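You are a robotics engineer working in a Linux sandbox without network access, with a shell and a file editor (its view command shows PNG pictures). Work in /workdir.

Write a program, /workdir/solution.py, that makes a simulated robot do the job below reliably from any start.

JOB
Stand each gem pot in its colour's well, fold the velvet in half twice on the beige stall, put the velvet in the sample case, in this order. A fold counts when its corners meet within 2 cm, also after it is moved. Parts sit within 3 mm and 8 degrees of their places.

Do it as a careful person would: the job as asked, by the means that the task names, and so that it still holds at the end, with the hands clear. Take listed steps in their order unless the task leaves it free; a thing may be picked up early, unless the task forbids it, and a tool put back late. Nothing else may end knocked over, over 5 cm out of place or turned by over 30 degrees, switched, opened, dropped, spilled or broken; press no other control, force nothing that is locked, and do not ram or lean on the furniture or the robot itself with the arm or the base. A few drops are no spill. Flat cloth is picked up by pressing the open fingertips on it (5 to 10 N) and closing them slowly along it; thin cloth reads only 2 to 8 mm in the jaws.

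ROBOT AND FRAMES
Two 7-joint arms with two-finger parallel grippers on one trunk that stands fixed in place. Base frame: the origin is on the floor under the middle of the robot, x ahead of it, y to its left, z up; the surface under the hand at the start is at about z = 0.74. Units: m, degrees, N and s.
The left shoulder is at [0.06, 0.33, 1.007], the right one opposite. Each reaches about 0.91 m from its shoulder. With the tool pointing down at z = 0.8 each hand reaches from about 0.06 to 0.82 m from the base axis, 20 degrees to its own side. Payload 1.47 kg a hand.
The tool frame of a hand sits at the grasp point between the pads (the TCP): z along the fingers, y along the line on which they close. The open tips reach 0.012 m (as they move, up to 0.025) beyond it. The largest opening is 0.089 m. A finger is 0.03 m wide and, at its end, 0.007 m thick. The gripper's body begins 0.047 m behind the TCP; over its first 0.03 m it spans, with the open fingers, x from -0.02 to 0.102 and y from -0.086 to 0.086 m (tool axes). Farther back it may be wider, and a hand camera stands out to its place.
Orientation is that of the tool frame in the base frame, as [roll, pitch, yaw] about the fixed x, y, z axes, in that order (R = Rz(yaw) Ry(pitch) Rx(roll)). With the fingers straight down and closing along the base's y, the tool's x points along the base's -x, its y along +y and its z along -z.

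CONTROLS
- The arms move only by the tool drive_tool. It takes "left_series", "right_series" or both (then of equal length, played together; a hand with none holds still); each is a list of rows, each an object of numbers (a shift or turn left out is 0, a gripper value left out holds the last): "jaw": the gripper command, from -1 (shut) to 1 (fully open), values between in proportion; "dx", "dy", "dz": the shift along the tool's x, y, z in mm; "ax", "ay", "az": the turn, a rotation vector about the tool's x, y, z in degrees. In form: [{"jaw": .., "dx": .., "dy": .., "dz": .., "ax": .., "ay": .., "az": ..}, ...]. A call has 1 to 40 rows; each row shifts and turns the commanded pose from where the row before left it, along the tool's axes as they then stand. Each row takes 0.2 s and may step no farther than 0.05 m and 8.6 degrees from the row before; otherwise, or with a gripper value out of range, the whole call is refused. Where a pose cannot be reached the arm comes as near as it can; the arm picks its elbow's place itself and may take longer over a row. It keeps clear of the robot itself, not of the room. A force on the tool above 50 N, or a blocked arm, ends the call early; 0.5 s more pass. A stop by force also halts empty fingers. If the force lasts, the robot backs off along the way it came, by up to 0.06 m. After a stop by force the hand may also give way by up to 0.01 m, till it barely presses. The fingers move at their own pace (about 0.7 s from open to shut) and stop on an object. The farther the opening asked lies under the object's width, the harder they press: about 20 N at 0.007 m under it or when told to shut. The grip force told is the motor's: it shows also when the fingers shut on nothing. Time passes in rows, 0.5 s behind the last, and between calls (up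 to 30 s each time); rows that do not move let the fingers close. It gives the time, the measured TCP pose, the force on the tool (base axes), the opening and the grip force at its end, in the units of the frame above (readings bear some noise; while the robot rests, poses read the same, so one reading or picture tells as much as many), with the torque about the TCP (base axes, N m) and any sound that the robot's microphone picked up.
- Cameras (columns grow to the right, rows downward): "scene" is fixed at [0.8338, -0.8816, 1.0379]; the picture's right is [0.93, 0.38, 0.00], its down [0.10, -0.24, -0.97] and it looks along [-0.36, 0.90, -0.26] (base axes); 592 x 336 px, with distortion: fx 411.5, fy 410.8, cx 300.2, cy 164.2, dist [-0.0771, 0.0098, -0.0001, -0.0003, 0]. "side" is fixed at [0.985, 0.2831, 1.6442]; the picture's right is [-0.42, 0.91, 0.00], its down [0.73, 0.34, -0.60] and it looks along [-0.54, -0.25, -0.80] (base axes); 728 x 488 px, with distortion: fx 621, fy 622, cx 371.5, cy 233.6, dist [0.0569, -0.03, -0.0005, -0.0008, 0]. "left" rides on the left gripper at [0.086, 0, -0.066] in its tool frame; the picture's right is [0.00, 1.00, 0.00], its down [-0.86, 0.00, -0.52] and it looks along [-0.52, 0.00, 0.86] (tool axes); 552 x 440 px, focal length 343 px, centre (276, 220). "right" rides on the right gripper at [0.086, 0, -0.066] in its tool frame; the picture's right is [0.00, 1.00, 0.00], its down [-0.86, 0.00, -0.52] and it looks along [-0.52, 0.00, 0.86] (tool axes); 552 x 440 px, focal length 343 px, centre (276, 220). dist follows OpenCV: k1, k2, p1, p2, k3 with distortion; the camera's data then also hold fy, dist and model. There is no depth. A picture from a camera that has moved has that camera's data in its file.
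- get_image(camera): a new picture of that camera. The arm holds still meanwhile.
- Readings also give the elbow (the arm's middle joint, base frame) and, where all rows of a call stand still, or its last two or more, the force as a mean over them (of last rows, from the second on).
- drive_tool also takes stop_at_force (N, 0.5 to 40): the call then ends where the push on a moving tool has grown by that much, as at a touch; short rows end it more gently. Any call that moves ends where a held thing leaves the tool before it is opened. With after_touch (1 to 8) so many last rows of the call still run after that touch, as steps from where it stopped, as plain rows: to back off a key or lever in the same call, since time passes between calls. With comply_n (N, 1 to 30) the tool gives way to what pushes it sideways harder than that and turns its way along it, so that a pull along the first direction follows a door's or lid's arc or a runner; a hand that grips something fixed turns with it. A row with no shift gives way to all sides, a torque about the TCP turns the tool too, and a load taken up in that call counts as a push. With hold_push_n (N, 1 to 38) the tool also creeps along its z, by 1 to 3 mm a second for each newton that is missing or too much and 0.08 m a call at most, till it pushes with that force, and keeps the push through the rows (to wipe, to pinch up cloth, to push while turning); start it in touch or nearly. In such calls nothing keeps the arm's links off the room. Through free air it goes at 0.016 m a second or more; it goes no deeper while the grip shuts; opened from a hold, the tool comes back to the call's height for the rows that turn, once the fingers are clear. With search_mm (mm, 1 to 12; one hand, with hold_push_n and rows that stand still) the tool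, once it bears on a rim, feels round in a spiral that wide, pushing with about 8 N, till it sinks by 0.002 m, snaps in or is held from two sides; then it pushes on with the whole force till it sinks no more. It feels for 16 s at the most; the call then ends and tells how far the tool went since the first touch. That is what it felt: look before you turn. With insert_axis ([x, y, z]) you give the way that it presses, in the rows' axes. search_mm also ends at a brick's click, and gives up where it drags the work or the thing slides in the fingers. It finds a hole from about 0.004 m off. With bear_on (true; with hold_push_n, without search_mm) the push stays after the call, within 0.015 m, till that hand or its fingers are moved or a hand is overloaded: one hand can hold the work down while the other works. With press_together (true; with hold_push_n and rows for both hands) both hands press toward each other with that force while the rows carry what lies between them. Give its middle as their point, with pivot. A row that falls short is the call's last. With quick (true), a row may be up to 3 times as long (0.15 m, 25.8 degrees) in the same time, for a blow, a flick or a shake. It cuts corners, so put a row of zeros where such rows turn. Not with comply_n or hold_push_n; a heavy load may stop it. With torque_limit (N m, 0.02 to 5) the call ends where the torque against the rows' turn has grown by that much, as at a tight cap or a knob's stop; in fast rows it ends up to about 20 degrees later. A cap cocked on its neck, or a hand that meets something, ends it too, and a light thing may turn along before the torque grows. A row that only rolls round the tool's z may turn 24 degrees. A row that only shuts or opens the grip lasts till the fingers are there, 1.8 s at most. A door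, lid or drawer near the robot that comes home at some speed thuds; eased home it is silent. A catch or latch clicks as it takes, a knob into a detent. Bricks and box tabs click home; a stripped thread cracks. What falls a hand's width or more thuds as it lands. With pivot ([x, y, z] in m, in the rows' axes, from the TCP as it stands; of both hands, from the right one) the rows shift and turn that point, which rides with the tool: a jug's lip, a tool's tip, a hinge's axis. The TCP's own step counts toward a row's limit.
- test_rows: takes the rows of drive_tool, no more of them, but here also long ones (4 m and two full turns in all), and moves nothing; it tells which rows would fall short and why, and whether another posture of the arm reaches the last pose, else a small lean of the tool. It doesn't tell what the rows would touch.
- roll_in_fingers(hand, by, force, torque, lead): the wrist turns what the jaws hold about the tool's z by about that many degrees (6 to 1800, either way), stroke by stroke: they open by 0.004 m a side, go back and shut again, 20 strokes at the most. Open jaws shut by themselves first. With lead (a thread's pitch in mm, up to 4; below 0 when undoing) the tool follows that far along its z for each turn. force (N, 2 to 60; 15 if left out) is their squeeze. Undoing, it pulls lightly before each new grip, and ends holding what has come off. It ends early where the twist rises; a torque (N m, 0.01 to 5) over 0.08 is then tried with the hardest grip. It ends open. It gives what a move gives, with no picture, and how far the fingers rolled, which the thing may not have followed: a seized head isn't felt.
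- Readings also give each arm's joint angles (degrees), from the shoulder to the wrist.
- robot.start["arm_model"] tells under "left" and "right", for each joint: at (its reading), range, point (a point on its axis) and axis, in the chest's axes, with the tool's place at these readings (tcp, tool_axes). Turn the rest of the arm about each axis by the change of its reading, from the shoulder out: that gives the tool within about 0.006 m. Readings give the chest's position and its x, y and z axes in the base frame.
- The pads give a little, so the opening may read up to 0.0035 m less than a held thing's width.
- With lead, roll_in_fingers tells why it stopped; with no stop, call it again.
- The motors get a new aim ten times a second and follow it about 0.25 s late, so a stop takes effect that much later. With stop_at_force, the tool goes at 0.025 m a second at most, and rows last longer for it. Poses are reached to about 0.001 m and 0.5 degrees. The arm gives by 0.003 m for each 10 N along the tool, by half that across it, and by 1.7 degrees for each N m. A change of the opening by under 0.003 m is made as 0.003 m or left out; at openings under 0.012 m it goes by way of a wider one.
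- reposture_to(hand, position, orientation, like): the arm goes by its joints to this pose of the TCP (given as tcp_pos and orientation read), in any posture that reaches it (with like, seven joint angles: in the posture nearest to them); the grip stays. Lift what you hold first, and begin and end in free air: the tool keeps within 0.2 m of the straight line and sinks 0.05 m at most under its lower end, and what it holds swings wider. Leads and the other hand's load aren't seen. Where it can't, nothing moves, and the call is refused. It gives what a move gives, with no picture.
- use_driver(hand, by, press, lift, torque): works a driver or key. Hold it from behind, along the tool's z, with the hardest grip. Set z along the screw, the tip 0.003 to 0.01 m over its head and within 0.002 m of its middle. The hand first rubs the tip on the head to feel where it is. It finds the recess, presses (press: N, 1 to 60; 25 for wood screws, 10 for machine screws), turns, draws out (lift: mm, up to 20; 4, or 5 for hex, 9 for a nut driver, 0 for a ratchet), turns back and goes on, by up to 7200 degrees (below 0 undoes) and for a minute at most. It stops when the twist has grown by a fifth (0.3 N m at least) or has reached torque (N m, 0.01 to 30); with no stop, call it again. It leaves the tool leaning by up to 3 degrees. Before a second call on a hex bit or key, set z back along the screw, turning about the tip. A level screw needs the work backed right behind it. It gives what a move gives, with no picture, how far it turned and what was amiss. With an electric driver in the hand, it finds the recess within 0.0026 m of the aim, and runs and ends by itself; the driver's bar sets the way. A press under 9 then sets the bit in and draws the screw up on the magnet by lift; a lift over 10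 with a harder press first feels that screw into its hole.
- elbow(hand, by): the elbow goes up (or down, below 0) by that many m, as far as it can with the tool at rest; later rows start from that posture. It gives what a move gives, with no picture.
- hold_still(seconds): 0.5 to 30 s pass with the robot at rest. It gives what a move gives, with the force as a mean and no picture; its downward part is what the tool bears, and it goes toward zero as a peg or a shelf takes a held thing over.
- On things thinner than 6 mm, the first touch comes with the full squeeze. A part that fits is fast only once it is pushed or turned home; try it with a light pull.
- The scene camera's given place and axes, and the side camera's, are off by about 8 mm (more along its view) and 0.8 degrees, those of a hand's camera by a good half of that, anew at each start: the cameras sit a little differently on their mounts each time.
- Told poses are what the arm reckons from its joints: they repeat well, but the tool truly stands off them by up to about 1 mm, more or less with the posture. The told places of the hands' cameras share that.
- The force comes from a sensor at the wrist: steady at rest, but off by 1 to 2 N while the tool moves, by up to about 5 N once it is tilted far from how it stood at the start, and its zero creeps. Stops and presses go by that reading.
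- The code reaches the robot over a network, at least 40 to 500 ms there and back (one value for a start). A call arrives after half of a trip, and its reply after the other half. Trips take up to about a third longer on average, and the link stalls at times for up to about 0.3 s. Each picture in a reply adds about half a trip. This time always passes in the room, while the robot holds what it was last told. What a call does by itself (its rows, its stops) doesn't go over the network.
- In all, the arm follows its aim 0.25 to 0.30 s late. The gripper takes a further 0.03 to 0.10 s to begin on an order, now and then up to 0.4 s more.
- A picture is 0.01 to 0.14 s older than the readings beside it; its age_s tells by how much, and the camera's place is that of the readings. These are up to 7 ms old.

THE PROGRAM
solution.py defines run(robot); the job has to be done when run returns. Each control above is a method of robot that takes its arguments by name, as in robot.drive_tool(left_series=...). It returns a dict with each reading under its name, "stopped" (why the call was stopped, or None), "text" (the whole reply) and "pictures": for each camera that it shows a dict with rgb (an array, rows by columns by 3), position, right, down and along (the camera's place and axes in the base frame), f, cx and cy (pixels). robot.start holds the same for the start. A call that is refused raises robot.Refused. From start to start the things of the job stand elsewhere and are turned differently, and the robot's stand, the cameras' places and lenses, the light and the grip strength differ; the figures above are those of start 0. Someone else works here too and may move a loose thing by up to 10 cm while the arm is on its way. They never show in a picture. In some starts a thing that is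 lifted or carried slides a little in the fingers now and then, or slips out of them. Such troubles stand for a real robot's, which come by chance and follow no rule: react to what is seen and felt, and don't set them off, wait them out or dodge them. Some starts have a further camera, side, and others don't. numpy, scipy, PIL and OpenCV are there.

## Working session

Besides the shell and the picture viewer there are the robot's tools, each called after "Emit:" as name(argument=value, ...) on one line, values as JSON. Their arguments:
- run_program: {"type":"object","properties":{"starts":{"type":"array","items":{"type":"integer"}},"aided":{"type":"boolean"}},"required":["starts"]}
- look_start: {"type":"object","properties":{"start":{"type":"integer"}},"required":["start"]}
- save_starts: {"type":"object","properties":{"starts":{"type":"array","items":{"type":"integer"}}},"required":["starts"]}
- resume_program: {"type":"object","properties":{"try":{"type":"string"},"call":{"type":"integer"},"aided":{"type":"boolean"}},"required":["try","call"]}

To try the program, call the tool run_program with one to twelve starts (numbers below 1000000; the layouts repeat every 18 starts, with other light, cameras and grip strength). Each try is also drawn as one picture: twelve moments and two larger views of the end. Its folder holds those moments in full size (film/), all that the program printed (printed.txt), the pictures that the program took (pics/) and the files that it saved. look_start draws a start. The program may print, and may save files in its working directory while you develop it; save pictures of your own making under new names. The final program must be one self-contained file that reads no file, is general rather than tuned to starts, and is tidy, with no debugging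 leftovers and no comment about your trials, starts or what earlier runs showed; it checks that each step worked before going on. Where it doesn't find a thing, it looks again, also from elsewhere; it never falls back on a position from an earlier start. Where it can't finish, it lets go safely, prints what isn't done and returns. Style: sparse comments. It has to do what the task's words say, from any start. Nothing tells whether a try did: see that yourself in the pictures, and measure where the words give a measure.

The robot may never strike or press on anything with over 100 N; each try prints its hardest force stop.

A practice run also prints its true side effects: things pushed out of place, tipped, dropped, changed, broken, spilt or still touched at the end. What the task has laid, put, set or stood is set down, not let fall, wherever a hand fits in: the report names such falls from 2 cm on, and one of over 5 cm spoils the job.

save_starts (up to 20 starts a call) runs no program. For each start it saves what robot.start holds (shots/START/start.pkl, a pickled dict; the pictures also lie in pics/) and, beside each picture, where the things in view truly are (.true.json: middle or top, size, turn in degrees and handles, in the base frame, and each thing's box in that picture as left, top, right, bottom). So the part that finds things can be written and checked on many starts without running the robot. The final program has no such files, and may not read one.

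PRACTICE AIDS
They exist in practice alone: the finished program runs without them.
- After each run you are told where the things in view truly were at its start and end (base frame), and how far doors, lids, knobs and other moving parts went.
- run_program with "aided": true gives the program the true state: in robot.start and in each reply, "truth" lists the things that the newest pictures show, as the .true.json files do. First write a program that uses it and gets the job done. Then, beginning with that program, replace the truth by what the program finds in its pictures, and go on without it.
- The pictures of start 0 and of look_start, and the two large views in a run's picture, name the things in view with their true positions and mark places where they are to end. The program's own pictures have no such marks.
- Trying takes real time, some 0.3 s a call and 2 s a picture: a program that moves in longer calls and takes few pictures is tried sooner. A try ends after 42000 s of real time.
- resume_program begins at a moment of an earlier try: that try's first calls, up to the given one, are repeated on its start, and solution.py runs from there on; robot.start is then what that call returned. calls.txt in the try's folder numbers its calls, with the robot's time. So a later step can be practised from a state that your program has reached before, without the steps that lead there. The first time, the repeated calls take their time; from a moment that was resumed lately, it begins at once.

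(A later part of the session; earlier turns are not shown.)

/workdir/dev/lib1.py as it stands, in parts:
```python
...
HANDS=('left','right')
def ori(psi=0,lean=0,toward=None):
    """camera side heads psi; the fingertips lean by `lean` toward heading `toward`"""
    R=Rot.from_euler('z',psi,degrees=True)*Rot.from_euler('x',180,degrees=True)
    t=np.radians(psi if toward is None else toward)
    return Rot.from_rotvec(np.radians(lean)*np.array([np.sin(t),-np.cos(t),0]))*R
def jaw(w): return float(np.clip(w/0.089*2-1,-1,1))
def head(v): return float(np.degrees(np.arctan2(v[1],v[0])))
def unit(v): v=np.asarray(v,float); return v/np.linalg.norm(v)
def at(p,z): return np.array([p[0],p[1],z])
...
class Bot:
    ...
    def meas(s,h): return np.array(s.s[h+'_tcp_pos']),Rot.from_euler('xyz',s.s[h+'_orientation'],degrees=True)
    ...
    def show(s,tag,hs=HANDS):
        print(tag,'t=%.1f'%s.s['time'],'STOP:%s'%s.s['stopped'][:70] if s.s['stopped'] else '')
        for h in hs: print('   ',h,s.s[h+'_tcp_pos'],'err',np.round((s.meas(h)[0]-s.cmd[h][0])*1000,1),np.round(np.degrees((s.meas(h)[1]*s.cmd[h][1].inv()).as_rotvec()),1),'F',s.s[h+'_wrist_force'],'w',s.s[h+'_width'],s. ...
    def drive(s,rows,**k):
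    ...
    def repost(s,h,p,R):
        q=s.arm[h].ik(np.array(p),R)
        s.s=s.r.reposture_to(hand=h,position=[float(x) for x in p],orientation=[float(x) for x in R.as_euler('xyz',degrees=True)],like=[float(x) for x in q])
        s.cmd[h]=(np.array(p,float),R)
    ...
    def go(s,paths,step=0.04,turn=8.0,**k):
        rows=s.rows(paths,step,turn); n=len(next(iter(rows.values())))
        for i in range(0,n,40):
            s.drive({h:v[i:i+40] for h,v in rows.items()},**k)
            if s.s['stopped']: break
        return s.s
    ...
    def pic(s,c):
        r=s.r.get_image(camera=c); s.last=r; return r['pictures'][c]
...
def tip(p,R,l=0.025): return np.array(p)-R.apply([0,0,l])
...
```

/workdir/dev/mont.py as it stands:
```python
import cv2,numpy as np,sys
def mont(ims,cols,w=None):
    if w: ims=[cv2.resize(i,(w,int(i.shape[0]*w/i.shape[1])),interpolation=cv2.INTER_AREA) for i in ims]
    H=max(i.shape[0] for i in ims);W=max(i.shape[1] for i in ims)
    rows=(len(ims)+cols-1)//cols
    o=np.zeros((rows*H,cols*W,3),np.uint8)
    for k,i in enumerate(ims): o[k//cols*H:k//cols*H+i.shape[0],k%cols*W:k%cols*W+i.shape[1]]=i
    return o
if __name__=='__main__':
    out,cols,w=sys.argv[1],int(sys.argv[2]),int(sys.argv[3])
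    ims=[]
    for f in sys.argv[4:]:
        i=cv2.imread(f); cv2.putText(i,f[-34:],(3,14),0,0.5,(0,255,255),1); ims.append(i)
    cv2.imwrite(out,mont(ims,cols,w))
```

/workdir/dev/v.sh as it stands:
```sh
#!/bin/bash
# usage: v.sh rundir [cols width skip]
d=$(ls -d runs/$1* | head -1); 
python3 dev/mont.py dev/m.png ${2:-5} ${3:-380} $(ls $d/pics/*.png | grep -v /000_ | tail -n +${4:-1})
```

View /workdir/dev/m.png

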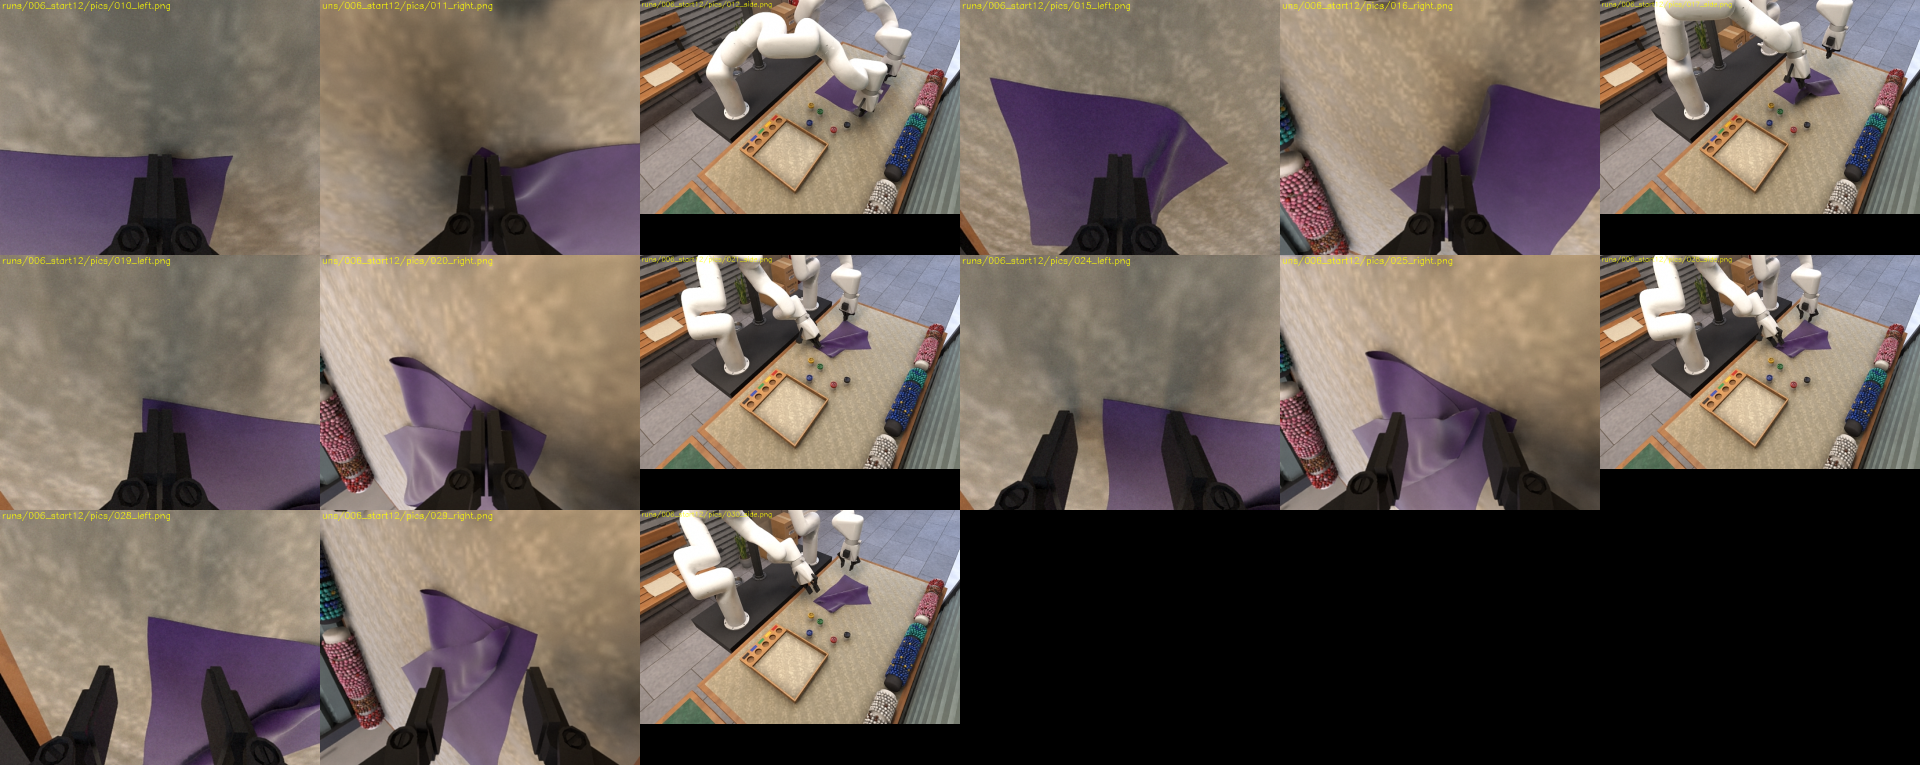

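```bash
cd /workdir; cat > dev/e6.py <<'E'
import json
def tr(b):
    b.pic('scene')
    for t in b.last.get('truth',[]):
        if t['name']=='velvet': return np.array(t['own_corners']),t['top_z']
def run(robot):
    b=Bot(robot); rng=np.random.default_rng(int(robot.start['pictures']['scene']['rgb'].sum())); log=[]
    T,top=tr(b)
    for it in range(9):
        A,B,C,D=T
        u=unit(at(A+B-C-D,0)); v=np.array([u[1],-u[0],0])
        P={h:dict(h=h,it=it,top=top,w=rng.uniform(.034,.06),e=rng.uniform(-.002,.02),n=rng.uniform(.008,.025),roll=rng.choice([-.7,0,0,.7])) for h in HANDS}; force=rng.uniform(5,12)
        g={h:c+(P[h]['w']/2+P[h]['e'])*u+sg*P[h]['n']*v for h,c,sg in (('left',D,-1),('right',C,1))}
        R={h:ori(head(sg*v),P[h]['roll'],head(u)) for h,sg in (('left',1),('right',-1))}
        if it==0:
            for h in HANDS: b.repost(h,at(g[h],0.82),R[h])
        b.go({h:[(at(g[h],0.785),R[h],P[h]['w']),(at(g[h],0.767),R[h])] for h in HANDS},step=0.03)
        b.drive({h:[{}]*6 for h in HANDS},hold_push_n=force)
        for h in HANDS: P[h].update(force=force,F=b.s[h+'_wrist_force'],M=b.s[h+'_moment'],z=b.s[h+'_tcp_pos'][2])
        b.drive({h:[{'jaw':jaw(x)} for x in np.r_[P[h]['w'],np.linspace(P[h]['w'],0,7),0]] for h in HANDS},hold_push_n=force)
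        for h in HANDS: P[h].update(w0=b.s[h+'_width'])
        b.drive({h:[{'dz':-6}]*3+[{}]*2 for h in HANDS})
        for h in HANDS: b.cmd[h]=b.meas(h); P[h].update(w1=b.s[h+'_width'],gf=b.s[h+'_grasp_force'],time=b.s['time'])
        T1=[t['own_corners'] for t in b.s['truth'] if t['name']=='velvet']
        for h,i in (('left',3),('right',2)): P[h].update(c0=list(T[i]),c1=T1[0][i] if T1 else None,p=b.s[h+'_tcp_pos'])
        b.go({h:[(at(g[h],0.767),R[h])] for h in HANDS},step=0.01)
        b.drive({h:[{}]*2+[{'jaw':jaw(x)} for x in np.linspace(0.02,P[h]['w']+.004,3)] for h in HANDS},hold_push_n=5)
        b.drive({h:[{'dz':-10}]*2+[{}] for h in HANDS})
        for h in HANDS: b.cmd[h]=b.meas(h)
        T,top=tr(b)
        log+=list(P.values()); json.dump(log,open('log.json','w'))
    b.pic('left'); b.pic('right')
E
cat dev/lib1.py dev/e6.py > solution.py
```

```text
(no output)
```

Emit:
run_program(starts=[12,30,48,66,84,102], aided=true)

```text
start 12: the program ran to its end; ended at 173 s after 77 calls; force stops 0; side effects: viewing cloth is still touched; picture: runs/007_start12/film.png
truly, at the start (base frame, m): red gem pot middle [0.531, -0.157, 0.757], turned -53.0 degrees; yellow gem pot middle [0.364, -0.097, 0.757], turned -3.0 degrees; green gem pot middle [0.422, -0.102, 0.757], turned 77.0 degrees; blue gem pot middle [0.418, -0.191, 0.757], turned 154.0 degrees; black gem pot middle [0.568, -0.096, 0.757], turned -64.0 degrees; velvet middle [0.459, 0.165, 0.74], its own corners [[0.295, 0.335, 0.741], [0.292, 0.011, 0.741], [0.615, 0.002, 0.742], [0.618, 0.325, 0.741]], 100% lying open; beige stall top [0.535, -0.04, 0.74], turned -90.0 degrees; sample case top [0.43, -0.355, 0.746], turned -90.0 degrees; sample case middle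 [0.398, -0.355, 0.755], turned -90.0 degrees; bracelet roll middle [0.82, -0.04, 0.776], turned -91.0 degrees
truly, at the end (base frame, m): red gem pot middle [0.531, -0.157, 0.757], turned -53.0 degrees; yellow gem pot middle [0.364, -0.097, 0.757], turned -3.0 degrees; green gem pot middle [0.422, -0.102, 0.757], turned 77.0 degrees; blue gem pot middle [0.418, -0.191, 0.757], turned 154.0 degrees; black gem pot middle [0.568, -0.096, 0.757], turned -64.0 degrees; velvet middle [0.512, 0.157, 0.744], its own corners [[0.35, 0.309, 0.741], [0.386, -0.012, 0.741], [0.636, 0.005, 0.763], [0.613, 0.321, 0.741]], 85% lying open; beige stall top [0.535, -0.04, 0.74], turned -90.0 degrees; sample case top [0.43, -0.355, 0.746], turned -90.0 degrees; bracelet roll middle [0.82, 0.35, 0.776], turned -89.0 degrees; bracelet roll middle [0.82, -0.04, 0.776], turned -91.0 degrees; sample case middle [0.398, -0.355, 0.755], turned -90.0 degrees

start 30: the program ran to its end; ended at 176 s after 77 calls; force stops 0; side effects: none; picture: runs/007_start30/film.png
truly, at the start (base frame, m): red gem pot middle [0.531, -0.157, 0.757], turned -53.0 degrees; yellow gem pot middle [0.364, -0.097, 0.757], turned -3.0 degrees; green gem pot middle [0.422, -0.102, 0.757], turned 77.0 degrees; blue gem pot middle [0.418, -0.19, 0.757], turned 154.0 degrees; black gem pot middle [0.568, -0.096, 0.757], turned -64.0 degrees; velvet middle [0.459, 0.165, 0.74], its own corners [[0.295, 0.335, 0.741], [0.292, 0.011, 0.741], [0.615, 0.002, 0.742], [0.618, 0.326, 0.741]], 100% lying open; beige stall top [0.535, -0.04, 0.74], turned -90.0 degrees; sample case top [0.43, -0.355, 0.746], turned -90.0 degrees; sample case middle [0.398, -0.355, 0.755], turned -90.0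 degrees; bracelet roll middle [0.82, -0.43, 0.776], turned -89.0 degrees
truly, at the end (base frame, m): red gem pot middle [0.531, -0.157, 0.757], turned -53.0 degrees; yellow gem pot middle [0.364, -0.097, 0.757], turned -3.0 degrees; green gem pot middle [0.422, -0.102, 0.757], turned 77.0 degrees; blue gem pot middle [0.418, -0.19, 0.757], turned 154.0 degrees; black gem pot middle [0.568, -0.096, 0.757], turned -64.0 degrees; velvet middle [0.526, 0.157, 0.742], its own corners [[0.382, 0.328, 0.741], [0.377, 0.005, 0.741], [0.642, 0.003, 0.75], [0.617, 0.313, 0.741]], 83% lying open; beige stall top [0.535, -0.04, 0.74], turned -90.0 degrees; sample case top [0.43, -0.355, 0.746], turned -90.0 degrees; bracelet roll middle [0.82, -0.04, 0.776], turned -91.0 degrees; sample case middle [0.398, -0.355, 0.755], turned -90.0 degrees

start 48: the program ran to its end; ended at 145 s after 77 calls; force stops 0; side effects: viewing cloth is still touched; picture: runs/007_start48/film.png
truly, at the start (base frame, m): red gem pot middle [0.531, -0.157, 0.757], turned -53.0 degrees; yellow gem pot middle [0.364, -0.097, 0.757], turned -3.0 degrees; green gem pot middle [0.422, -0.102, 0.757], turned 77.0 degrees; blue gem pot middle [0.418, -0.19, 0.757], turned 154.0 degrees; black gem pot middle [0.568, -0.096, 0.757], turned -64.0 degrees; velvet middle [0.459, 0.165, 0.74], its own corners [[0.295, 0.335, 0.741], [0.292, 0.011, 0.741], [0.615, 0.002, 0.742], [0.618, 0.326, 0.741]], 100% lying open; beige stall top [0.535, -0.04, 0.74], turned -90.0 degrees; sample case top [0.43, -0.355, 0.746], turned -90.0 degrees; sample case middle [0.398, -0.355, 0.755], turned -90.0 degrees
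truly, at the end (base frame, m): red gem pot middle [0.531, -0.157, 0.757], turned -53.0 degrees; yellow gem pot middle [0.364, -0.097, 0.757], turned -3.0 degrees; green gem pot middle [0.422, -0.102, 0.757], turned 77.0 degrees; blue gem pot middle [0.418, -0.19, 0.757], turned 154.0 degrees; black gem pot middle [0.568, -0.096, 0.757], turned -64.0 degrees; velvet middle [0.499, 0.167, 0.742], its own corners [[0.341, 0.326, 0.741], [0.354, 0.006, 0.741], [0.651, 0.023, 0.741], [0.584, 0.335, 0.741]], 88% lying open; beige stall top [0.535, -0.04, 0.74], turned -90.0 degrees; sample case top [0.43, -0.355, 0.746], turned -90.0 degrees; bracelet roll middle [0.82, -0.04, 0.776], turned -91.0 degrees; bracelet roll middle [0.82, 0.35, 0.776], turned -89.0 degrees

start 66: the program ran to its end; ended at 156 s after 77 calls; force stops 0; side effects: none; picture: runs/007_start66/film.png
truly, at the start (base frame, m): red gem pot middle [0.531, -0.157, 0.757], turned -53.0 degrees; yellow gem pot middle [0.364, -0.097, 0.757], turned -3.0 degrees; green gem pot middle [0.422, -0.102, 0.757], turned 77.0 degrees; blue gem pot middle [0.418, -0.191, 0.757], turned 154.0 degrees; black gem pot middle [0.568, -0.096, 0.757], turned -64.0 degrees; velvet middle [0.459, 0.165, 0.74], its own corners [[0.295, 0.335, 0.741], [0.292, 0.011, 0.741], [0.615, 0.002, 0.742], [0.618, 0.325, 0.741]], 100% lying open; beige stall top [0.535, -0.04, 0.74], turned -90.0 degrees; sample case top [0.43, -0.355, 0.746], turned -90.0 degrees; sample case middle [0.398, -0.355, 0.755], turned -90.0 degrees
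truly, at the end (base frame, m): red gem pot middle [0.531, -0.157, 0.757], turned -53.0 degrees; yellow gem pot middle [0.364, -0.097, 0.757], turned -3.0 degrees; green gem pot middle [0.422, -0.102, 0.757], turned 77.0 degrees; blue gem pot middle [0.418, -0.191, 0.757], turned 154.0 degrees; black gem pot middle [0.568, -0.096, 0.757], turned -64.0 degrees; velvet middle [0.497, 0.176, 0.743], its own corners [[0.354, 0.344, 0.741], [0.356, 0.024, 0.741], [0.616, 0.019, 0.741], [0.573, 0.332, 0.741]], 78% lying open; beige stall top [0.535, -0.04, 0.74], turned -90.0 degrees; sample case top [0.43, -0.355, 0.746], turned -90.0 degrees; bracelet roll middle [0.82, -0.04, 0.776], turned -91.0 degrees; bracelet roll middle [0.82, 0.35, 0.776], turned -89.0 degrees

start 84: the program ran to its end; ended at 183 s after 77 calls; force stops 0; side effects: none; picture: runs/007_start84/film.png
truly, at the start (base frame, m): red gem pot middle [0.531, -0.157, 0.757], turned -53.0 degrees; yellow gem pot middle [0.364, -0.097, 0.757], turned -3.0 degrees; green gem pot middle [0.422, -0.102, 0.757], turned 77.0 degrees; blue gem pot middle [0.418, -0.191, 0.757], turned 154.0 degrees; black gem pot middle [0.568, -0.096, 0.757], turned -64.0 degrees; velvet middle [0.459, 0.165, 0.74], its own corners [[0.295, 0.335, 0.741], [0.292, 0.011, 0.741], [0.615, 0.002, 0.742], [0.618, 0.325, 0.741]], 100% lying open; beige stall top [0.535, -0.04, 0.74], turned -90.0 degrees; sample case top [0.43, -0.355, 0.746], turned -90.0 degrees; sample case middle [0.398, -0.355, 0.755], turned -90.0 degrees
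truly, at the end (base frame, m): red gem pot middle [0.531, -0.157, 0.757], turned -53.0 degrees; yellow gem pot middle [0.364, -0.097, 0.757], turned -3.0 degrees; green gem pot middle [0.422, -0.102, 0.757], turned 77.0 degrees; blue gem pot middle [0.418, -0.191, 0.757], turned 154.0 degrees; black gem pot middle [0.568, -0.096, 0.757], turned -64.0 degrees; velvet middle [0.518, 0.173, 0.742], its own corners [[0.396, 0.366, 0.741], [0.342, 0.046, 0.741], [0.608, -0.011, 0.741], [0.664, 0.303, 0.741]], 89% lying open; beige stall top [0.535, -0.04, 0.74], turned -90.0 degrees; sample case top [0.43, -0.355, 0.746], turned -90.0 degrees; bracelet roll middle [0.82, 0.35, 0.776], turned -89.0 degrees; bracelet roll middle [0.82, -0.04, 0.776], turned -91.0 degrees; sample case middle [0.398, -0.355, 0.755], turned -90.0 degrees

start 102: the program ran to its end; ended at 173 s after 77 calls; force stops 0; side effects: none; picture: runs/007_start102/film.png
truly, at the start (base frame, m): red gem pot middle [0.531, -0.157, 0.757], turned -53.0 degrees; yellow gem pot middle [0.364, -0.097, 0.757], turned -3.0 degrees; green gem pot middle [0.422, -0.102, 0.757], turned 77.0 degrees; blue gem pot middle [0.418, -0.191, 0.757], turned 154.0 degrees; black gem pot middle [0.568, -0.096, 0.757], turned -64.0 degrees; velvet middle [0.459, 0.165, 0.74], its own corners [[0.295, 0.335, 0.741], [0.292, 0.011, 0.741], [0.615, 0.002, 0.742], [0.618, 0.325, 0.741]], 100% lying open; beige stall top [0.535, -0.04, 0.74], turned -90.0 degrees; sample case top [0.43, -0.355, 0.746], turned -90.0 degrees; sample case middle [0.398, -0.355, 0.755], turned -90.0 degrees; bracelet roll middle [0.82, -0.04, 0.776], turned -91.0 degrees
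truly, at the end (base frame, m): red gem pot middle [0.531, -0.157, 0.757], turned -53.0 degrees; yellow gem pot middle [0.364, -0.097, 0.757], turned -3.0 degrees; green gem pot middle [0.422, -0.102, 0.757], turned 77.0 degrees; blue gem pot middle [0.418, -0.191, 0.757], turned 154.0 degrees; black gem pot middle [0.568, -0.096, 0.757], turned -64.0 degrees; velvet middle [0.552, 0.147, 0.742], its own corners [[0.384, 0.297, 0.741], [0.419, -0.023, 0.741], [0.685, 0.003, 0.741], [0.655, 0.315, 0.743]], 86% lying open; beige stall top [0.535, -0.04, 0.74], turned -90.0 degrees; sample case top [0.43, -0.355, 0.746], turned -90.0 degrees; bracelet roll middle [0.82, -0.04, 0.776], turned -91.0 degrees; bracelet roll middle [0.82, 0.35, 0.776], turned -89.0 degrees; sample case middle [0.398, -0.355, 0.755], turned -90.0 degrees
```

```bash
cd /workdir; cat > dev/t.py <<'E'
import json,glob,numpy as np
L=[r for f in glob.glob('runs/007*/log.json') for r in json.load(open(f))]
for r in sorted(L,key=lambda r:r['e']):
    print(r['h'][0],r['it'],'top%d'%((r['top']-.74)*1000+.5),'e%.0f w%.0f n%.0f r%.1f f%.0f'%(r['e']*1000,r['w']*1000,r['n']*1000,r['roll'],r['force']),'My%.2f'%r['M'][1],'-> %.1f %.1f'%(r['w0']*1000,r['w1']*1000),'' if not r['c1'] else '%.0f'%((r['c1'][0]-r['p'][0])*1000))
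E
python3 dev/t.py
```

```text
r 8 top26 e-2 w40 n24 r0.7 f12 My0.28 -> 2.0 2.0 -1
l 3 top16 e-2 w50 n25 r0.7 f12 My0.22 -> 5.9 2.0 11
r 7 top17 e-2 w42 n21 r0.0 f9 My0.30 -> 2.6 2.6 3
r 5 top21 e-1 w50 n24 r-0.7 f9 My0.33 -> 2.0 2.0 1
l 7 top18 e-1 w58 n21 r0.0 f9 My0.32 -> 2.4 2.4 4
l 7 top17 e-1 w39 n24 r0.0 f9 My0.16 -> 5.3 0.0 20
r 0 top2 e-1 w47 n10 r0.0 f11 My0.41 -> 2.0 2.0 0
r 2 top15 e-1 w53 n13 r0.0 f8 My0.12 -> 2.7 2.7 0
r 4 top17 e-1 w44 n15 r-0.7 f6 My0.16 -> 1.6 1.6 1
l 3 top16 e-0 w54 n24 r0.7 f11 My0.10 -> 11.3 11.3 16
r 6 top18 e-0 w59 n17 r0.0 f12 My0.51 -> 3.1 2.9 1
l 4 top17 e1 w42 n17 r-0.7 f12 My0.40 -> 7.1 2.1 0
l 7 top17 e1 w40 n13 r0.0 f7 My0.03 -> 0.0 0.0 50
l 2 top32 e1 w42 n24 r0.0 f9 My0.12 -> 5.0 2.0 10
r 4 top17 e1 w47 n22 r0.0 f12 My0.27 -> 2.1 2.1 -0
r 0 top2 e1 w40 n16 r0.7 f8 My0.02 -> 2.1 2.1 -1
l 5 top16 e1 w54 n20 r0.7 f8 My0.18 -> 2.0 2.0 23
r 0 top2 e2 w41 n10 r0.0 f9 My0.13 -> 5.1 1.9 0
r 7 top18 e2 w55 n8 r0.0 f9 My0.18 -> 8.8 2.4 -2
l 3 top16 e3 w53 n21 r0.0 f6 My0.14 -> 2.7 2.7 1
l 1 top12 e3 w53 n14 r0.0 f9 My0.32 -> 2.4 2.4 8
l 7 top17 e3 w36 n24 r0.0 f12 My0.18 -> 1.6 1.6 6
l 0 top2 e3 w35 n22 r0.0 f10 My0.17 -> 1.6 1.6 15
l 5 top21 e3 w43 n17 r0.0 f9 My0.18 -> 0.0 0.0 52
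r 5 top16 e3 w60 n17 r-0.7 f8 My0.35 -> 3.3 2.6 2
r 2 top18 e3 w46 n24 r0.0 f6 My0.19 -> 2.4 2.4 1
l 1 top24 e4 w54 n14 r0.0 f6 My-0.03 -> 0.0 0.0 21
r 6 top20 e4 w38 n17 r0.7 f9 My0.05 -> 2.0 2.0 0
r 7 top17 e4 w46 n17 r0.0 f12 My0.25 -> 2.3 2.1 10
l 5 top16 e4 w60 n21 r0.7 f8 My0.01 -> 2.4 2.4 10
l 8 top26 e5 w56 n11 r0.0 f12 My0.30 -> 8.4 2.4 13
l 1 top19 e5 w50 n19 r0.0 f11 My0.21 -> 2.1 2.1 12
r 6 top19 e5 w57 n17 r-0.7 f5 My0.18 -> 10.0 10.0 4
r 1 top16 e5 w52 n8 r0.7 f6 My-0.12 -> 1.9 1.9 22
l 4 top27 e6 w45 n15 r0.0 f5 My0.06 -> 1.9 1.9 9
l 6 top19 e6 w36 n19 r-0.7 f5 My0.06 -> 0.0 0.0 56
r 1 top12 e6 w43 n9 r0.0 f9 My0.10 -> 2.4 2.4 12
l 8 top17 e6 w51 n21 r-0.7 f9 My0.31 -> 0.0 0.0 63
r 3 top16 e6 w53 n13 r0.7 f12 My0.14 -> 2.0 2.0 28
r 5 top16 e7 w47 n12 r0.7 f11 My0.13 -> 2.1 2.1 6
l 8 top19 e7 w36 n18 r0.0 f11 My0.25 -> 2.0 2.0 27
r 4 top19 e7 w51 n23 r0.7 f8 My0.09 -> 5.3 2.3 0
l 4 top17 e7 w50 n22 r0.7 f6 My0.03 -> 2.8 2.8 8
l 2 top20 e7 w54 n21 r-0.7 f10 My0.37 -> 2.1 2.1 26
r 8 top26 e7 w40 n14 r0.0 f6 My0.05 -> 2.1 2.1 9
l 8 top17 e7 w41 n14 r-0.7 f7 My0.12 -> 0.0 0.0 54
r 5 top32 e7 w53 n9 r0.0 f9 My0.21 -> 1.9 1.9 24
r 3 top16 e7 w36 n13 r-0.7 f11 My0.35 -> 6.4 2.1 12
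l 0 top2 e8 w34 n21 r0.7 f8 My0.01 -> 0.0 0.0 39
l 7 top25 e8 w44 n22 r0.0 f11 My0.21 -> 2.0 2.0 14
l 5 top32 e8 w50 n9 r-0.7 f9 My0.21 -> 1.9 1.9 12
r 8 top19 e8 w35 n24 r-0.7 f11 My0.31 -> 2.0 2.0 6
r 5 top17 e8 w43 n15 r0.0 f9 My-0.02 -> 10.4 10.4 8
l 6 top19 e9 w41 n23 r0.7 f9 My0.15 -> 1.6 1.6 6
l 2 top18 e9 w42 n13 r0.7 f6 My-0.06 -> 2.0 2.0 9
l 6 top18 e9 w47 n9 r0.0 f7 My0.19 -> 0.0 0.0 58
l 3 top18 e9 w36 n22 r-0.7 f10 My0.30 -> 1.9 1.9 9
l 2 top15 e10 w35 n9 r0.0 f9 My0.25 -> 4.0 1.9 11
r 1 top19 e10 w55 n10 r-0.7 f11 My0.37 -> 2.1 2.1 42
r 7 top23 e11 w50 n24 r-0.7 f11 My-0.01 -> 2.4 2.4 3
r 6 top19 e11 w58 n10 r0.0 f9 My0.24 -> 2.8 2.8 10
l 8 top26 e11 w50 n10 r-0.7 f6 My0.16 -> 2.1 2.1 10
l 8 top27 e11 w58 n17 r0.0 f8 My0.23 -> 3.2 2.9 10
r 0 top2 e11 w54 n16 r0.0 f10 My0.18 -> 7.6 2.0 25
r 0 top2 e11 w52 n19 r0.0 f8 My0.08 -> 5.3 2.4 -0
r 7 top25 e11 w47 n23 r0.0 f11 My0.22 -> 8.0 2.0 10
l 3 top15 e11 w51 n24 r-0.7 f10 My0.33 -> 2.0 2.0 9
r 1 top24 e11 w48 n16 r0.0 f6 My0.19 -> 2.0 2.0 20
l 6 top23 e12 w39 n21 r0.7 f6 My0.07 -> 1.9 1.9 7
r 4 top20 e12 w35 n9 r0.0 f8 My0.14 -> 2.0 2.0 7
l 7 top23 e12 w44 n21 r0.0 f11 My0.29 -> 6.4 1.9 12
r 4 top27 e12 w53 n12 r0.0 f5 My0.08 -> 2.4 2.4 27
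l 5 top16 e12 w51 n24 r0.0 f11 My0.30 -> 8.5 2.1 25
l 4 top20 e13 w50 n24 r0.0 f8 My-0.03 -> 7.2 2.7 25
r 7 top17 e13 w57 n23 r-0.7 f7 My0.31 -> 2.9 2.9 17
r 6 top23 e13 w56 n14 r0.0 f6 My-0.01 -> 6.7 1.9 8
r 2 top16 e13 w59 n19 r0.0 f6 My-0.01 -> 2.4 2.4 7
r 8 top27 e13 w60 n18 r0.0 f8 My0.10 -> 2.4 2.4 10
r 3 top15 e13 w40 n20 r0.0 f10 My0.18 -> 2.0 2.0 28
l 1 top8 e14 w48 n10 r0.0 f10 My0.21 -> 2.0 2.0 11
r 6 top18 e14 w54 n25 r0.0 f7 My0.23 -> 2.3 2.3 15
r 4 top16 e14 w40 n18 r-0.7 f11 My-0.01 -> 1.9 1.9 15
l 1 top16 e14 w42 n10 r0.7 f6 My0.06 -> 1.9 1.9 8
l 2 top15 e14 w36 n9 r0.0 f8 My0.12 -> 2.0 2.0 27
r 2 top20 e14 w51 n23 r0.7 f10 My0.09 -> 2.8 2.8 10
r 2 top32 e15 w52 n14 r0.0 f9 My0.25 -> 6.3 2.0 27
l 2 top16 e15 w39 n9 r0.0 f6 My0.12 -> 1.9 1.9 9
l 0 top2 e15 w45 n20 r0.0 f8 My0.09 -> 2.1 2.1 9
r 2 top15 e15 w54 n12 r0.7 f9 My0.01 -> 2.4 2.4 11
r 0 top2 e15 w46 n16 r0.0 f8 My0.09 -> 8.4 2.0 11
l 4 top19 e16 w45 n21 r0.7 f8 My0.09 -> 7.3 2.0 27
l 0 top2 e16 w57 n10 r0.0 f8 My0.09 -> 2.0 2.0 27
l 0 top2 e16 w36 n11 r0.0 f9 My0.20 -> 1.9 1.9 11
r 8 top17 e16 w47 n10 r0.7 f7 My0.02 -> 6.0 2.4 12
r 1 top17 e17 w54 n10 r0.0 f12 My0.28 -> 2.7 2.7 22
l 6 top20 e17 w51 n11 r0.7 f9 My0.02 -> 7.6 3.2 23
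l 5 top17 e17 w49 n19 r-0.7 f9 My0.25 -> 2.4 2.4 28
r 3 top17 e18 w41 n15 r-0.7 f10 My0.25 -> 5.3 1.9 27
r 1 top8 e18 w56 n14 r0.7 f10 My0.07 -> 2.0 2.0 23
l 3 top17 e18 w57 n22 r-0.7 f10 My0.28 -> 2.4 2.4 28
r 3 top16 e18 w48 n23 r0.0 f6 My0.09 -> 8.4 2.0 26
l 0 top2 e18 w57 n20 r-0.7 f11 My0.08 -> 7.9 2.0 28
l 4 top16 e18 w49 n18 r0.0 f11 My0.12 -> 6.4 1.9 17
r 5 top16 e18 w39 n12 r0.0 f8 My0.08 -> 9.9 2.4 21
l 1 top17 e19 w40 n24 r0.0 f12 My0.17 -> 5.6 1.6 32
l 6 top18 e19 w46 n14 r0.0 f12 My0.32 -> 7.9 2.9 12
r 3 top18 e20 w42 n23 r0.0 f10 My-0.10 -> 6.7 1.9 13
r 8 top17 e20 w57 n15 r0.7 f9 My0.17 -> 3.3 3.3 27
```

```bash
cd /workdir; cat > dev/cl.py <<'E'
def tr(b,tag=''):
    T=[t for t in b.s.get('truth',[]) if t['name']=='velvet']
    if not T: b.pic('scene'); T=[t for t in b.last.get('truth',[]) if t['name']=='velvet']
    t=T[0]; c=np.array(t['own_corners']); print('  T',tag,np.round((c-[0,0,.74])*1000).astype(int).tolist(),t['top_z'],t['lies_open']); return c
def pinch(b,grips,force=8,n=8,z0=0.743):
    b.go({h:[(tip(at(p,z0+.03),R),R,w),(tip(at(p,z0+.012),R),R,w),(tip(at(p,z0+.012),R),R,w)] for h,(p,R,w) in grips.items()},step=0.03)
    M0={h:np.array(b.s[h+'_moment']) for h in grips}
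    for h in grips: b.cmd[h]=b.meas(h)
    b.go({h:[(tip(at(p,z0),R),R,w)] for h,(p,R,w) in grips.items()},step=0.006)
    turn={h:0. for h in grips}
    for it in range(4):
        b.drive({h:[{'ax':turn[h]/2}]*2+[{}]*4 for h in grips},hold_push_n=force)
        for h,(p,R,w) in grips.items():
            k=(np.array(b.s[h+'_moment'])-M0[h])@R.apply([1,0,0])/(force*(w/2+0.003))
            turn[h]=float(0.7*np.clip(k,-1,1)) if abs(k)>0.4 else 0.
            print('  bal',h,round(k,2),end='')
        if not any(turn.values()): break
    b.drive({h:[{'jaw':jaw(x)} for x in np.r_[np.linspace(g[2],0,n),0,0]] for h,g in grips.items()},hold_push_n=force)
    b.drive({h:[{'dz':-4}]*2+[{}]*2 for h in grips})
    for h in grips: b.cmd[h]=b.meas(h)
    print(' widths',[b.s[h+'_width'] for h in grips])
E
cat > dev/e5.py <<'E'
def run(robot):
    b=Bot(robot)
    A,B,C,D=tr(b)
    u=unit(A+B-C-D); v=unit(D-C); w=0.04; m=w/2+0.001; n=0.012
    g={'left':D+m*u-n*v,'right':C+m*u+n*v}
    psi={'left':head(v),'right':head(-v)}; lean={'left':0,'right':25}
    for h in HANDS: b.repost(h,at(g[h],0.83),ori(psi[h]))
    pinch(b,{h:(g[h],ori(psi[h]),w) for h in HANDS})
    b.pic('left'); b.pic('right'); A,B,C,D=tr(b)
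    t={'left':A-(m+0.01)*u-n*v,'right':B-(m+0.01)*u+n*v}
    L=0.14
    def pt(h,s):
        R=ori(psi[h],lean[h]*s,head(-u))
        return tip(at(g[h]+(t[h]-g[h])*s,0.752+0.8*L*np.sin(np.pi*s)),R),R
    for a,c in ((0,.5),(.5,1)):
        b.go({h:[pt(h,s) for s in np.linspace(a,c,17)[1:]] for h in HANDS}); b.show('arc'); b.pic('left'); b.pic('right'); tr(b)
    b.go({h:[(pt(h,1)[0]+[0,0,x/2*np.sin(np.radians(lean[h]))],pt(h,1)[1],x) for x in np.linspace(0.015,0.06,5)] for h in HANDS}); b.pic('left'); b.pic('right');tr(b)
    b.go({h:[(b.cmd[h][0]-b.cmd[h][1].apply([0,0,0.08]),b.cmd[h][1])] for h in HANDS},step=0.02); b.pic('left'); b.pic('right'); tr(b)
E
cat dev/lib1.py dev/cl.py dev/e5.py > solution.py
```

```text
(no output)
```

Emit:
run_program(starts=[12], aided=true)

```text
start 12: the program ran to its end; ended at 44 s after 24 calls; force stops 0; side effects: none; picture: runs/008_start12/film.png
truly, at the start (base frame, m): red gem pot middle [0.531, -0.157, 0.757], turned -53.0 degrees; yellow gem pot middle [0.364, -0.097, 0.757], turned -3.0 degrees; green gem pot middle [0.422, -0.102, 0.757], turned 77.0 degrees; blue gem pot middle [0.418, -0.191, 0.757], turned 154.0 degrees; black gem pot middle [0.568, -0.096, 0.757], turned -64.0 degrees; velvet middle [0.459, 0.165, 0.74], its own corners [[0.295, 0.335, 0.741], [0.292, 0.011, 0.741], [0.615, 0.002, 0.742], [0.618, 0.325, 0.741]], 100% lying open; beige stall top [0.535, -0.04, 0.74], turned -90.0 degrees; sample case top [0.43, -0.355, 0.746], turned -90.0 degrees; sample case middle [0.398, -0.355, 0.755], turned -90.0 degrees; bracelet roll middle [0.82, -0.04, 0.776], turned -91.0 degrees
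truly, at the end (base frame, m): red gem pot middle [0.531, -0.157, 0.757], turned -53.0 degrees; yellow gem pot middle [0.364, -0.097, 0.757], turned -3.0 degrees; green gem pot middle [0.422, -0.102, 0.757], turned 77.0 degrees; blue gem pot middle [0.418, -0.191, 0.757], turned 154.0 degrees; black gem pot middle [0.568, -0.096, 0.757], turned -64.0 degrees; velvet middle [0.387, 0.173, 0.743], its own corners [[0.308, 0.337, 0.741], [0.315, 0.014, 0.741], [0.321, 0.016, 0.755], [0.363, 0.333, 0.742]], 49% lying open; beige stall top [0.535, -0.04, 0.74], turned -90.0 degrees; sample case top [0.43, -0.355, 0.746], turned -90.0 degrees; sample case middle [0.398, -0.355, 0.755], turned -90.0 degrees
  T  [[295, 335, 1], [292, 11, 1], [615, 2, 2], [618, 325, 1]] 0.742 1.0
  bal left 1.03  bal right -1.25  bal left 0.38  bal right -1.03  bal left 0.43  bal right -0.87  bal left -0.11  bal right 0.27 widths [0.0019, 0.0019]
  T  [[313, 338, 1], [308, 14, 1], [594, 5, 2], [597, 324, 4]] 0.759 0.95
arc t=35.2 
    left [0.4701, 0.3199, 0.889] err [-0.3  0.5  0. ] [0.1 0.2 0.2] F [0.4, -0.3, -0.1] w 0.0019 24.1 [  3.  -5.  -2. 136.  -0.  49.  91.]
    right [0.4607, 0.0205, 0.8884] err [-0.5  0.5 -0. ] [-0.1  0.4 -0.1] F [-0.5, 0.1, -0.3] w 0.0019 24.2 [ 48.  12.  -4. 119. -12.  42. 143.]
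  T  [[311, 338, 1], [311, 14, 1], [466, 11, 124], [470, 330, 125]] 0.879 0.56
arc t=39.3 
    left [0.3437, 0.3258, 0.7786] err [-0.2  0.7  1.6] [0.1 0.1 0.2] F [0.6, -0.2, -0.3] w 0.0019 23.5 [  2. -11.  -2. 166.  -1.  25.  91.]
    right [0.3288, 0.0261, 0.7748] err [0.3 0.7 0.1] [-0.3 -0.1 -0.3] F [-0.1, 0.1, 0.2] w 0.0019 24.2 [113.  22. -54. 143. -23.  14. 176.]
  T  [[308, 337, 1], [315, 14, 1], [339, 16, 13], [344, 336, 14]] 0.769 0.49
  T  [[308, 337, 1], [315, 14, 1], [321, 16, 15], [363, 333, 2]] 0.761 0.49
  T  [[308, 337, 1], [315, 14, 1], [321, 16, 15], [363, 333, 2]] 0.761 0.49
```

```bash
cd /workdir; dev/v.sh $(ls runs | grep start12 | tail -1) 4 420
```

```text
(no output)
```

View /workdir/dev/m.png

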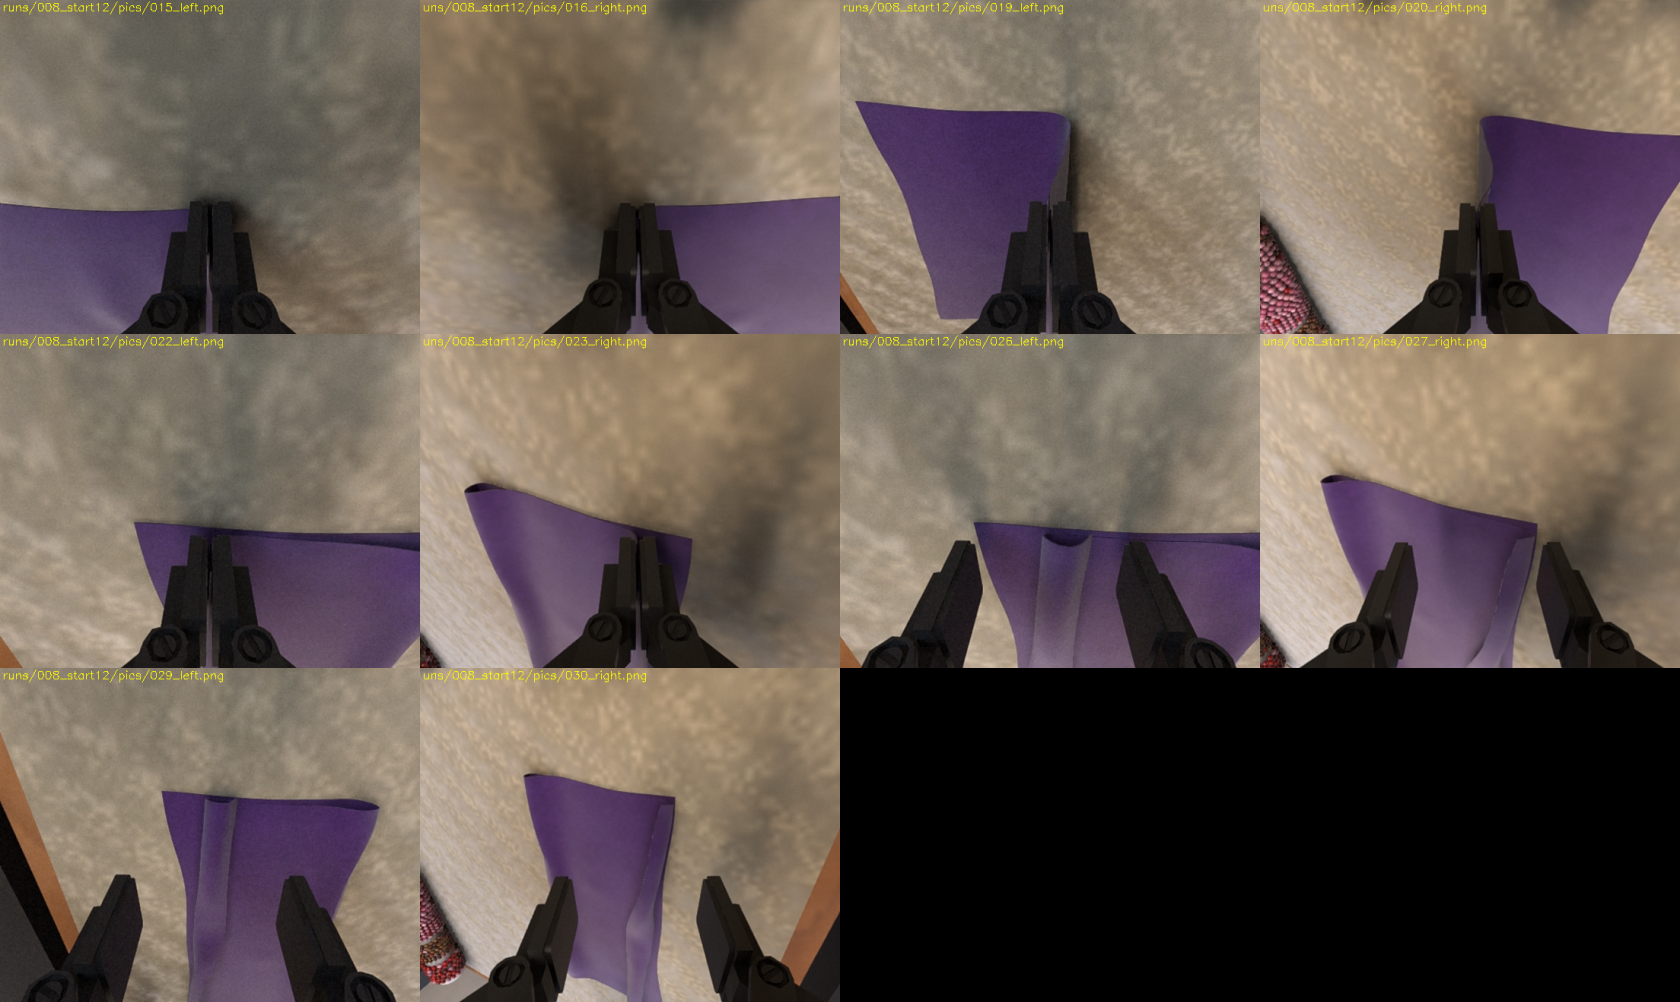

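```bash
cd /workdir; cat > dev/e7.py <<'E'
def run(robot):
    b=Bot(robot); print(list(robot.start))
    A,B,C,D=tr(b)
    v=unit(A-B); u=np.array([-v[1],v[0],0]); n=0.012
    t={'left':A-n*v,'right':B+n*v}; R={'left':ori(head(v)),'right':ori(head(-v))}
    b.go({h:[(at(t[h]-0.075*u,0.80),R[h],0.0)] for h in HANDS})
    b.go({h:[(at(t[h]-0.075*u,0.7685),R[h],0.0)] for h in HANDS},step=0.01); b.show('low'); b.pic('left'); b.pic('right')
    for s in (-0.04,-0.015,0.02):
        b.go({h:[(at(t[h]+s*u,0.7685),R[h],0.0)] for h in HANDS},step=0.008); b.pic('left'); b.pic('right'); tr(b)
    b.go({h:[(at(t[h]-0.05*u,0.84),R[h],0.089)] for h in HANDS},step=0.03); b.pic('left'); b.pic('right'); tr(b)
E
cat dev/lib1.py dev/cl.py dev/e7.py > solution.py
```

```text
(no output)
```

Emit:
resume_program(try="008_start12", call=22, aided=true)

```text
start 12: the program ran to its end; ended at 54 s after 16 calls; force stops 0; side effects: none; picture: runs/009_start12/film.png
truly, at the start (base frame, m): red gem pot middle [0.531, -0.157, 0.757], turned -53.0 degrees; yellow gem pot middle [0.364, -0.097, 0.757], turned -3.0 degrees; green gem pot middle [0.422, -0.102, 0.757], turned 77.0 degrees; blue gem pot middle [0.418, -0.191, 0.757], turned 154.0 degrees; black gem pot middle [0.568, -0.096, 0.757], turned -64.0 degrees; velvet middle [0.459, 0.165, 0.74], its own corners [[0.295, 0.335, 0.741], [0.292, 0.011, 0.741], [0.615, 0.002, 0.742], [0.618, 0.325, 0.741]], 100% lying open; beige stall top [0.535, -0.04, 0.74], turned -90.0 degrees; sample case top [0.43, -0.355, 0.746], turned -90.0 degrees; sample case middle [0.398, -0.355, 0.755], turned -90.0 degrees; bracelet roll middle [0.82, -0.04, 0.776], turned -91.0 degrees
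truly, at the end (base frame, m): red gem pot middle [0.531, -0.157, 0.757], turned -53.0 degrees; yellow gem pot middle [0.364, -0.097, 0.757], turned -3.0 degrees; green gem pot middle [0.422, -0.102, 0.757], turned 77.0 degrees; blue gem pot middle [0.418, -0.191, 0.757], turned 154.0 degrees; black gem pot middle [0.568, -0.096, 0.757], turned -64.0 degrees; velvet middle [0.374, 0.175, 0.742], its own corners [[0.284, 0.332, 0.741], [0.319, 0.011, 0.741], [0.308, 0.014, 0.751], [0.296, 0.326, 0.757]], 54% lying open; beige stall top [0.535, -0.04, 0.74], turned -90.0 degrees; sample case top [0.43, -0.355, 0.746], turned -90.0 degrees; sample case middle [0.398, -0.355, 0.755], turned -90.0 degrees
['stopped', 'text', 'time', 'left_tcp_pos', 'left_orientation', 'left_wrist_force', 'left_moment', 'left_width', 'left_grasp_force', 'left_joint angles', 'left_elbow', 'right_tcp_pos', 'right_orientation', 'right_wrist_force', 'right_moment', 'right_width', 'right_grasp_force', 'right_joint angles', 'right_elbow', "left joints allow a turn about the tool's z of", "right joints allow a turn about the tool's z of", 'chest position', 'chest axes', 'truth', 'pictures', 'arm_model']
  T  [[308, 337, 1], [315, 14, 1], [321, 16, 15], [363, 333, 2]] 0.761 0.49
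low t=46.3 
    left [0.383, 0.3267, 0.7679] err [-0.2  0.1 -0.6] [-0.1  0.3 -0.1] F [0.5, 0.0, -0.1] w 0.0 18.6 [  2.  -2.  -2. 159.   0.  23.  91.]
    right [0.3907, 0.027, 0.7681] err [ 1.  -0.6 -0.4] [-0.1  0.2 -0. ] F [-0.1, 0.2, 0.2] w 0.0 18.5 [ 90.  30. -43. 123.  33.  39. 113.]
  T  [[305, 336, 1], [315, 14, 1], [323, 16, 14], [341, 333, 5]] 0.759 0.49
  T  [[298, 335, 1], [316, 13, 1], [305, 17, 12], [327, 330, 2]] 0.759 0.53
  T  [[283, 332, 2], [319, 11, 1], [304, 14, 4], [303, 315, 18]] 0.759 0.54
  T  [[284, 332, 1], [319, 11, 1], [308, 14, 11], [296, 326, 17]] 0.759 0.54
```

```bash
cd /workdir; dev/v.sh $(ls runs | grep start12 | tail -1) 5 380; ls runs/$(ls runs | grep start12 | tail -1)/pics
```

```text
033_left.json
033_left.png
034_right.json
034_right.png
036_left.json
036_left.png
037_right.json
037_right.png
039_left.json
039_left.png
040_right.json
040_right.png
043_left.json
043_left.png
044_right.json
044_right.png
046_left.json
046_left.png
047_right.json
047_right.png
```

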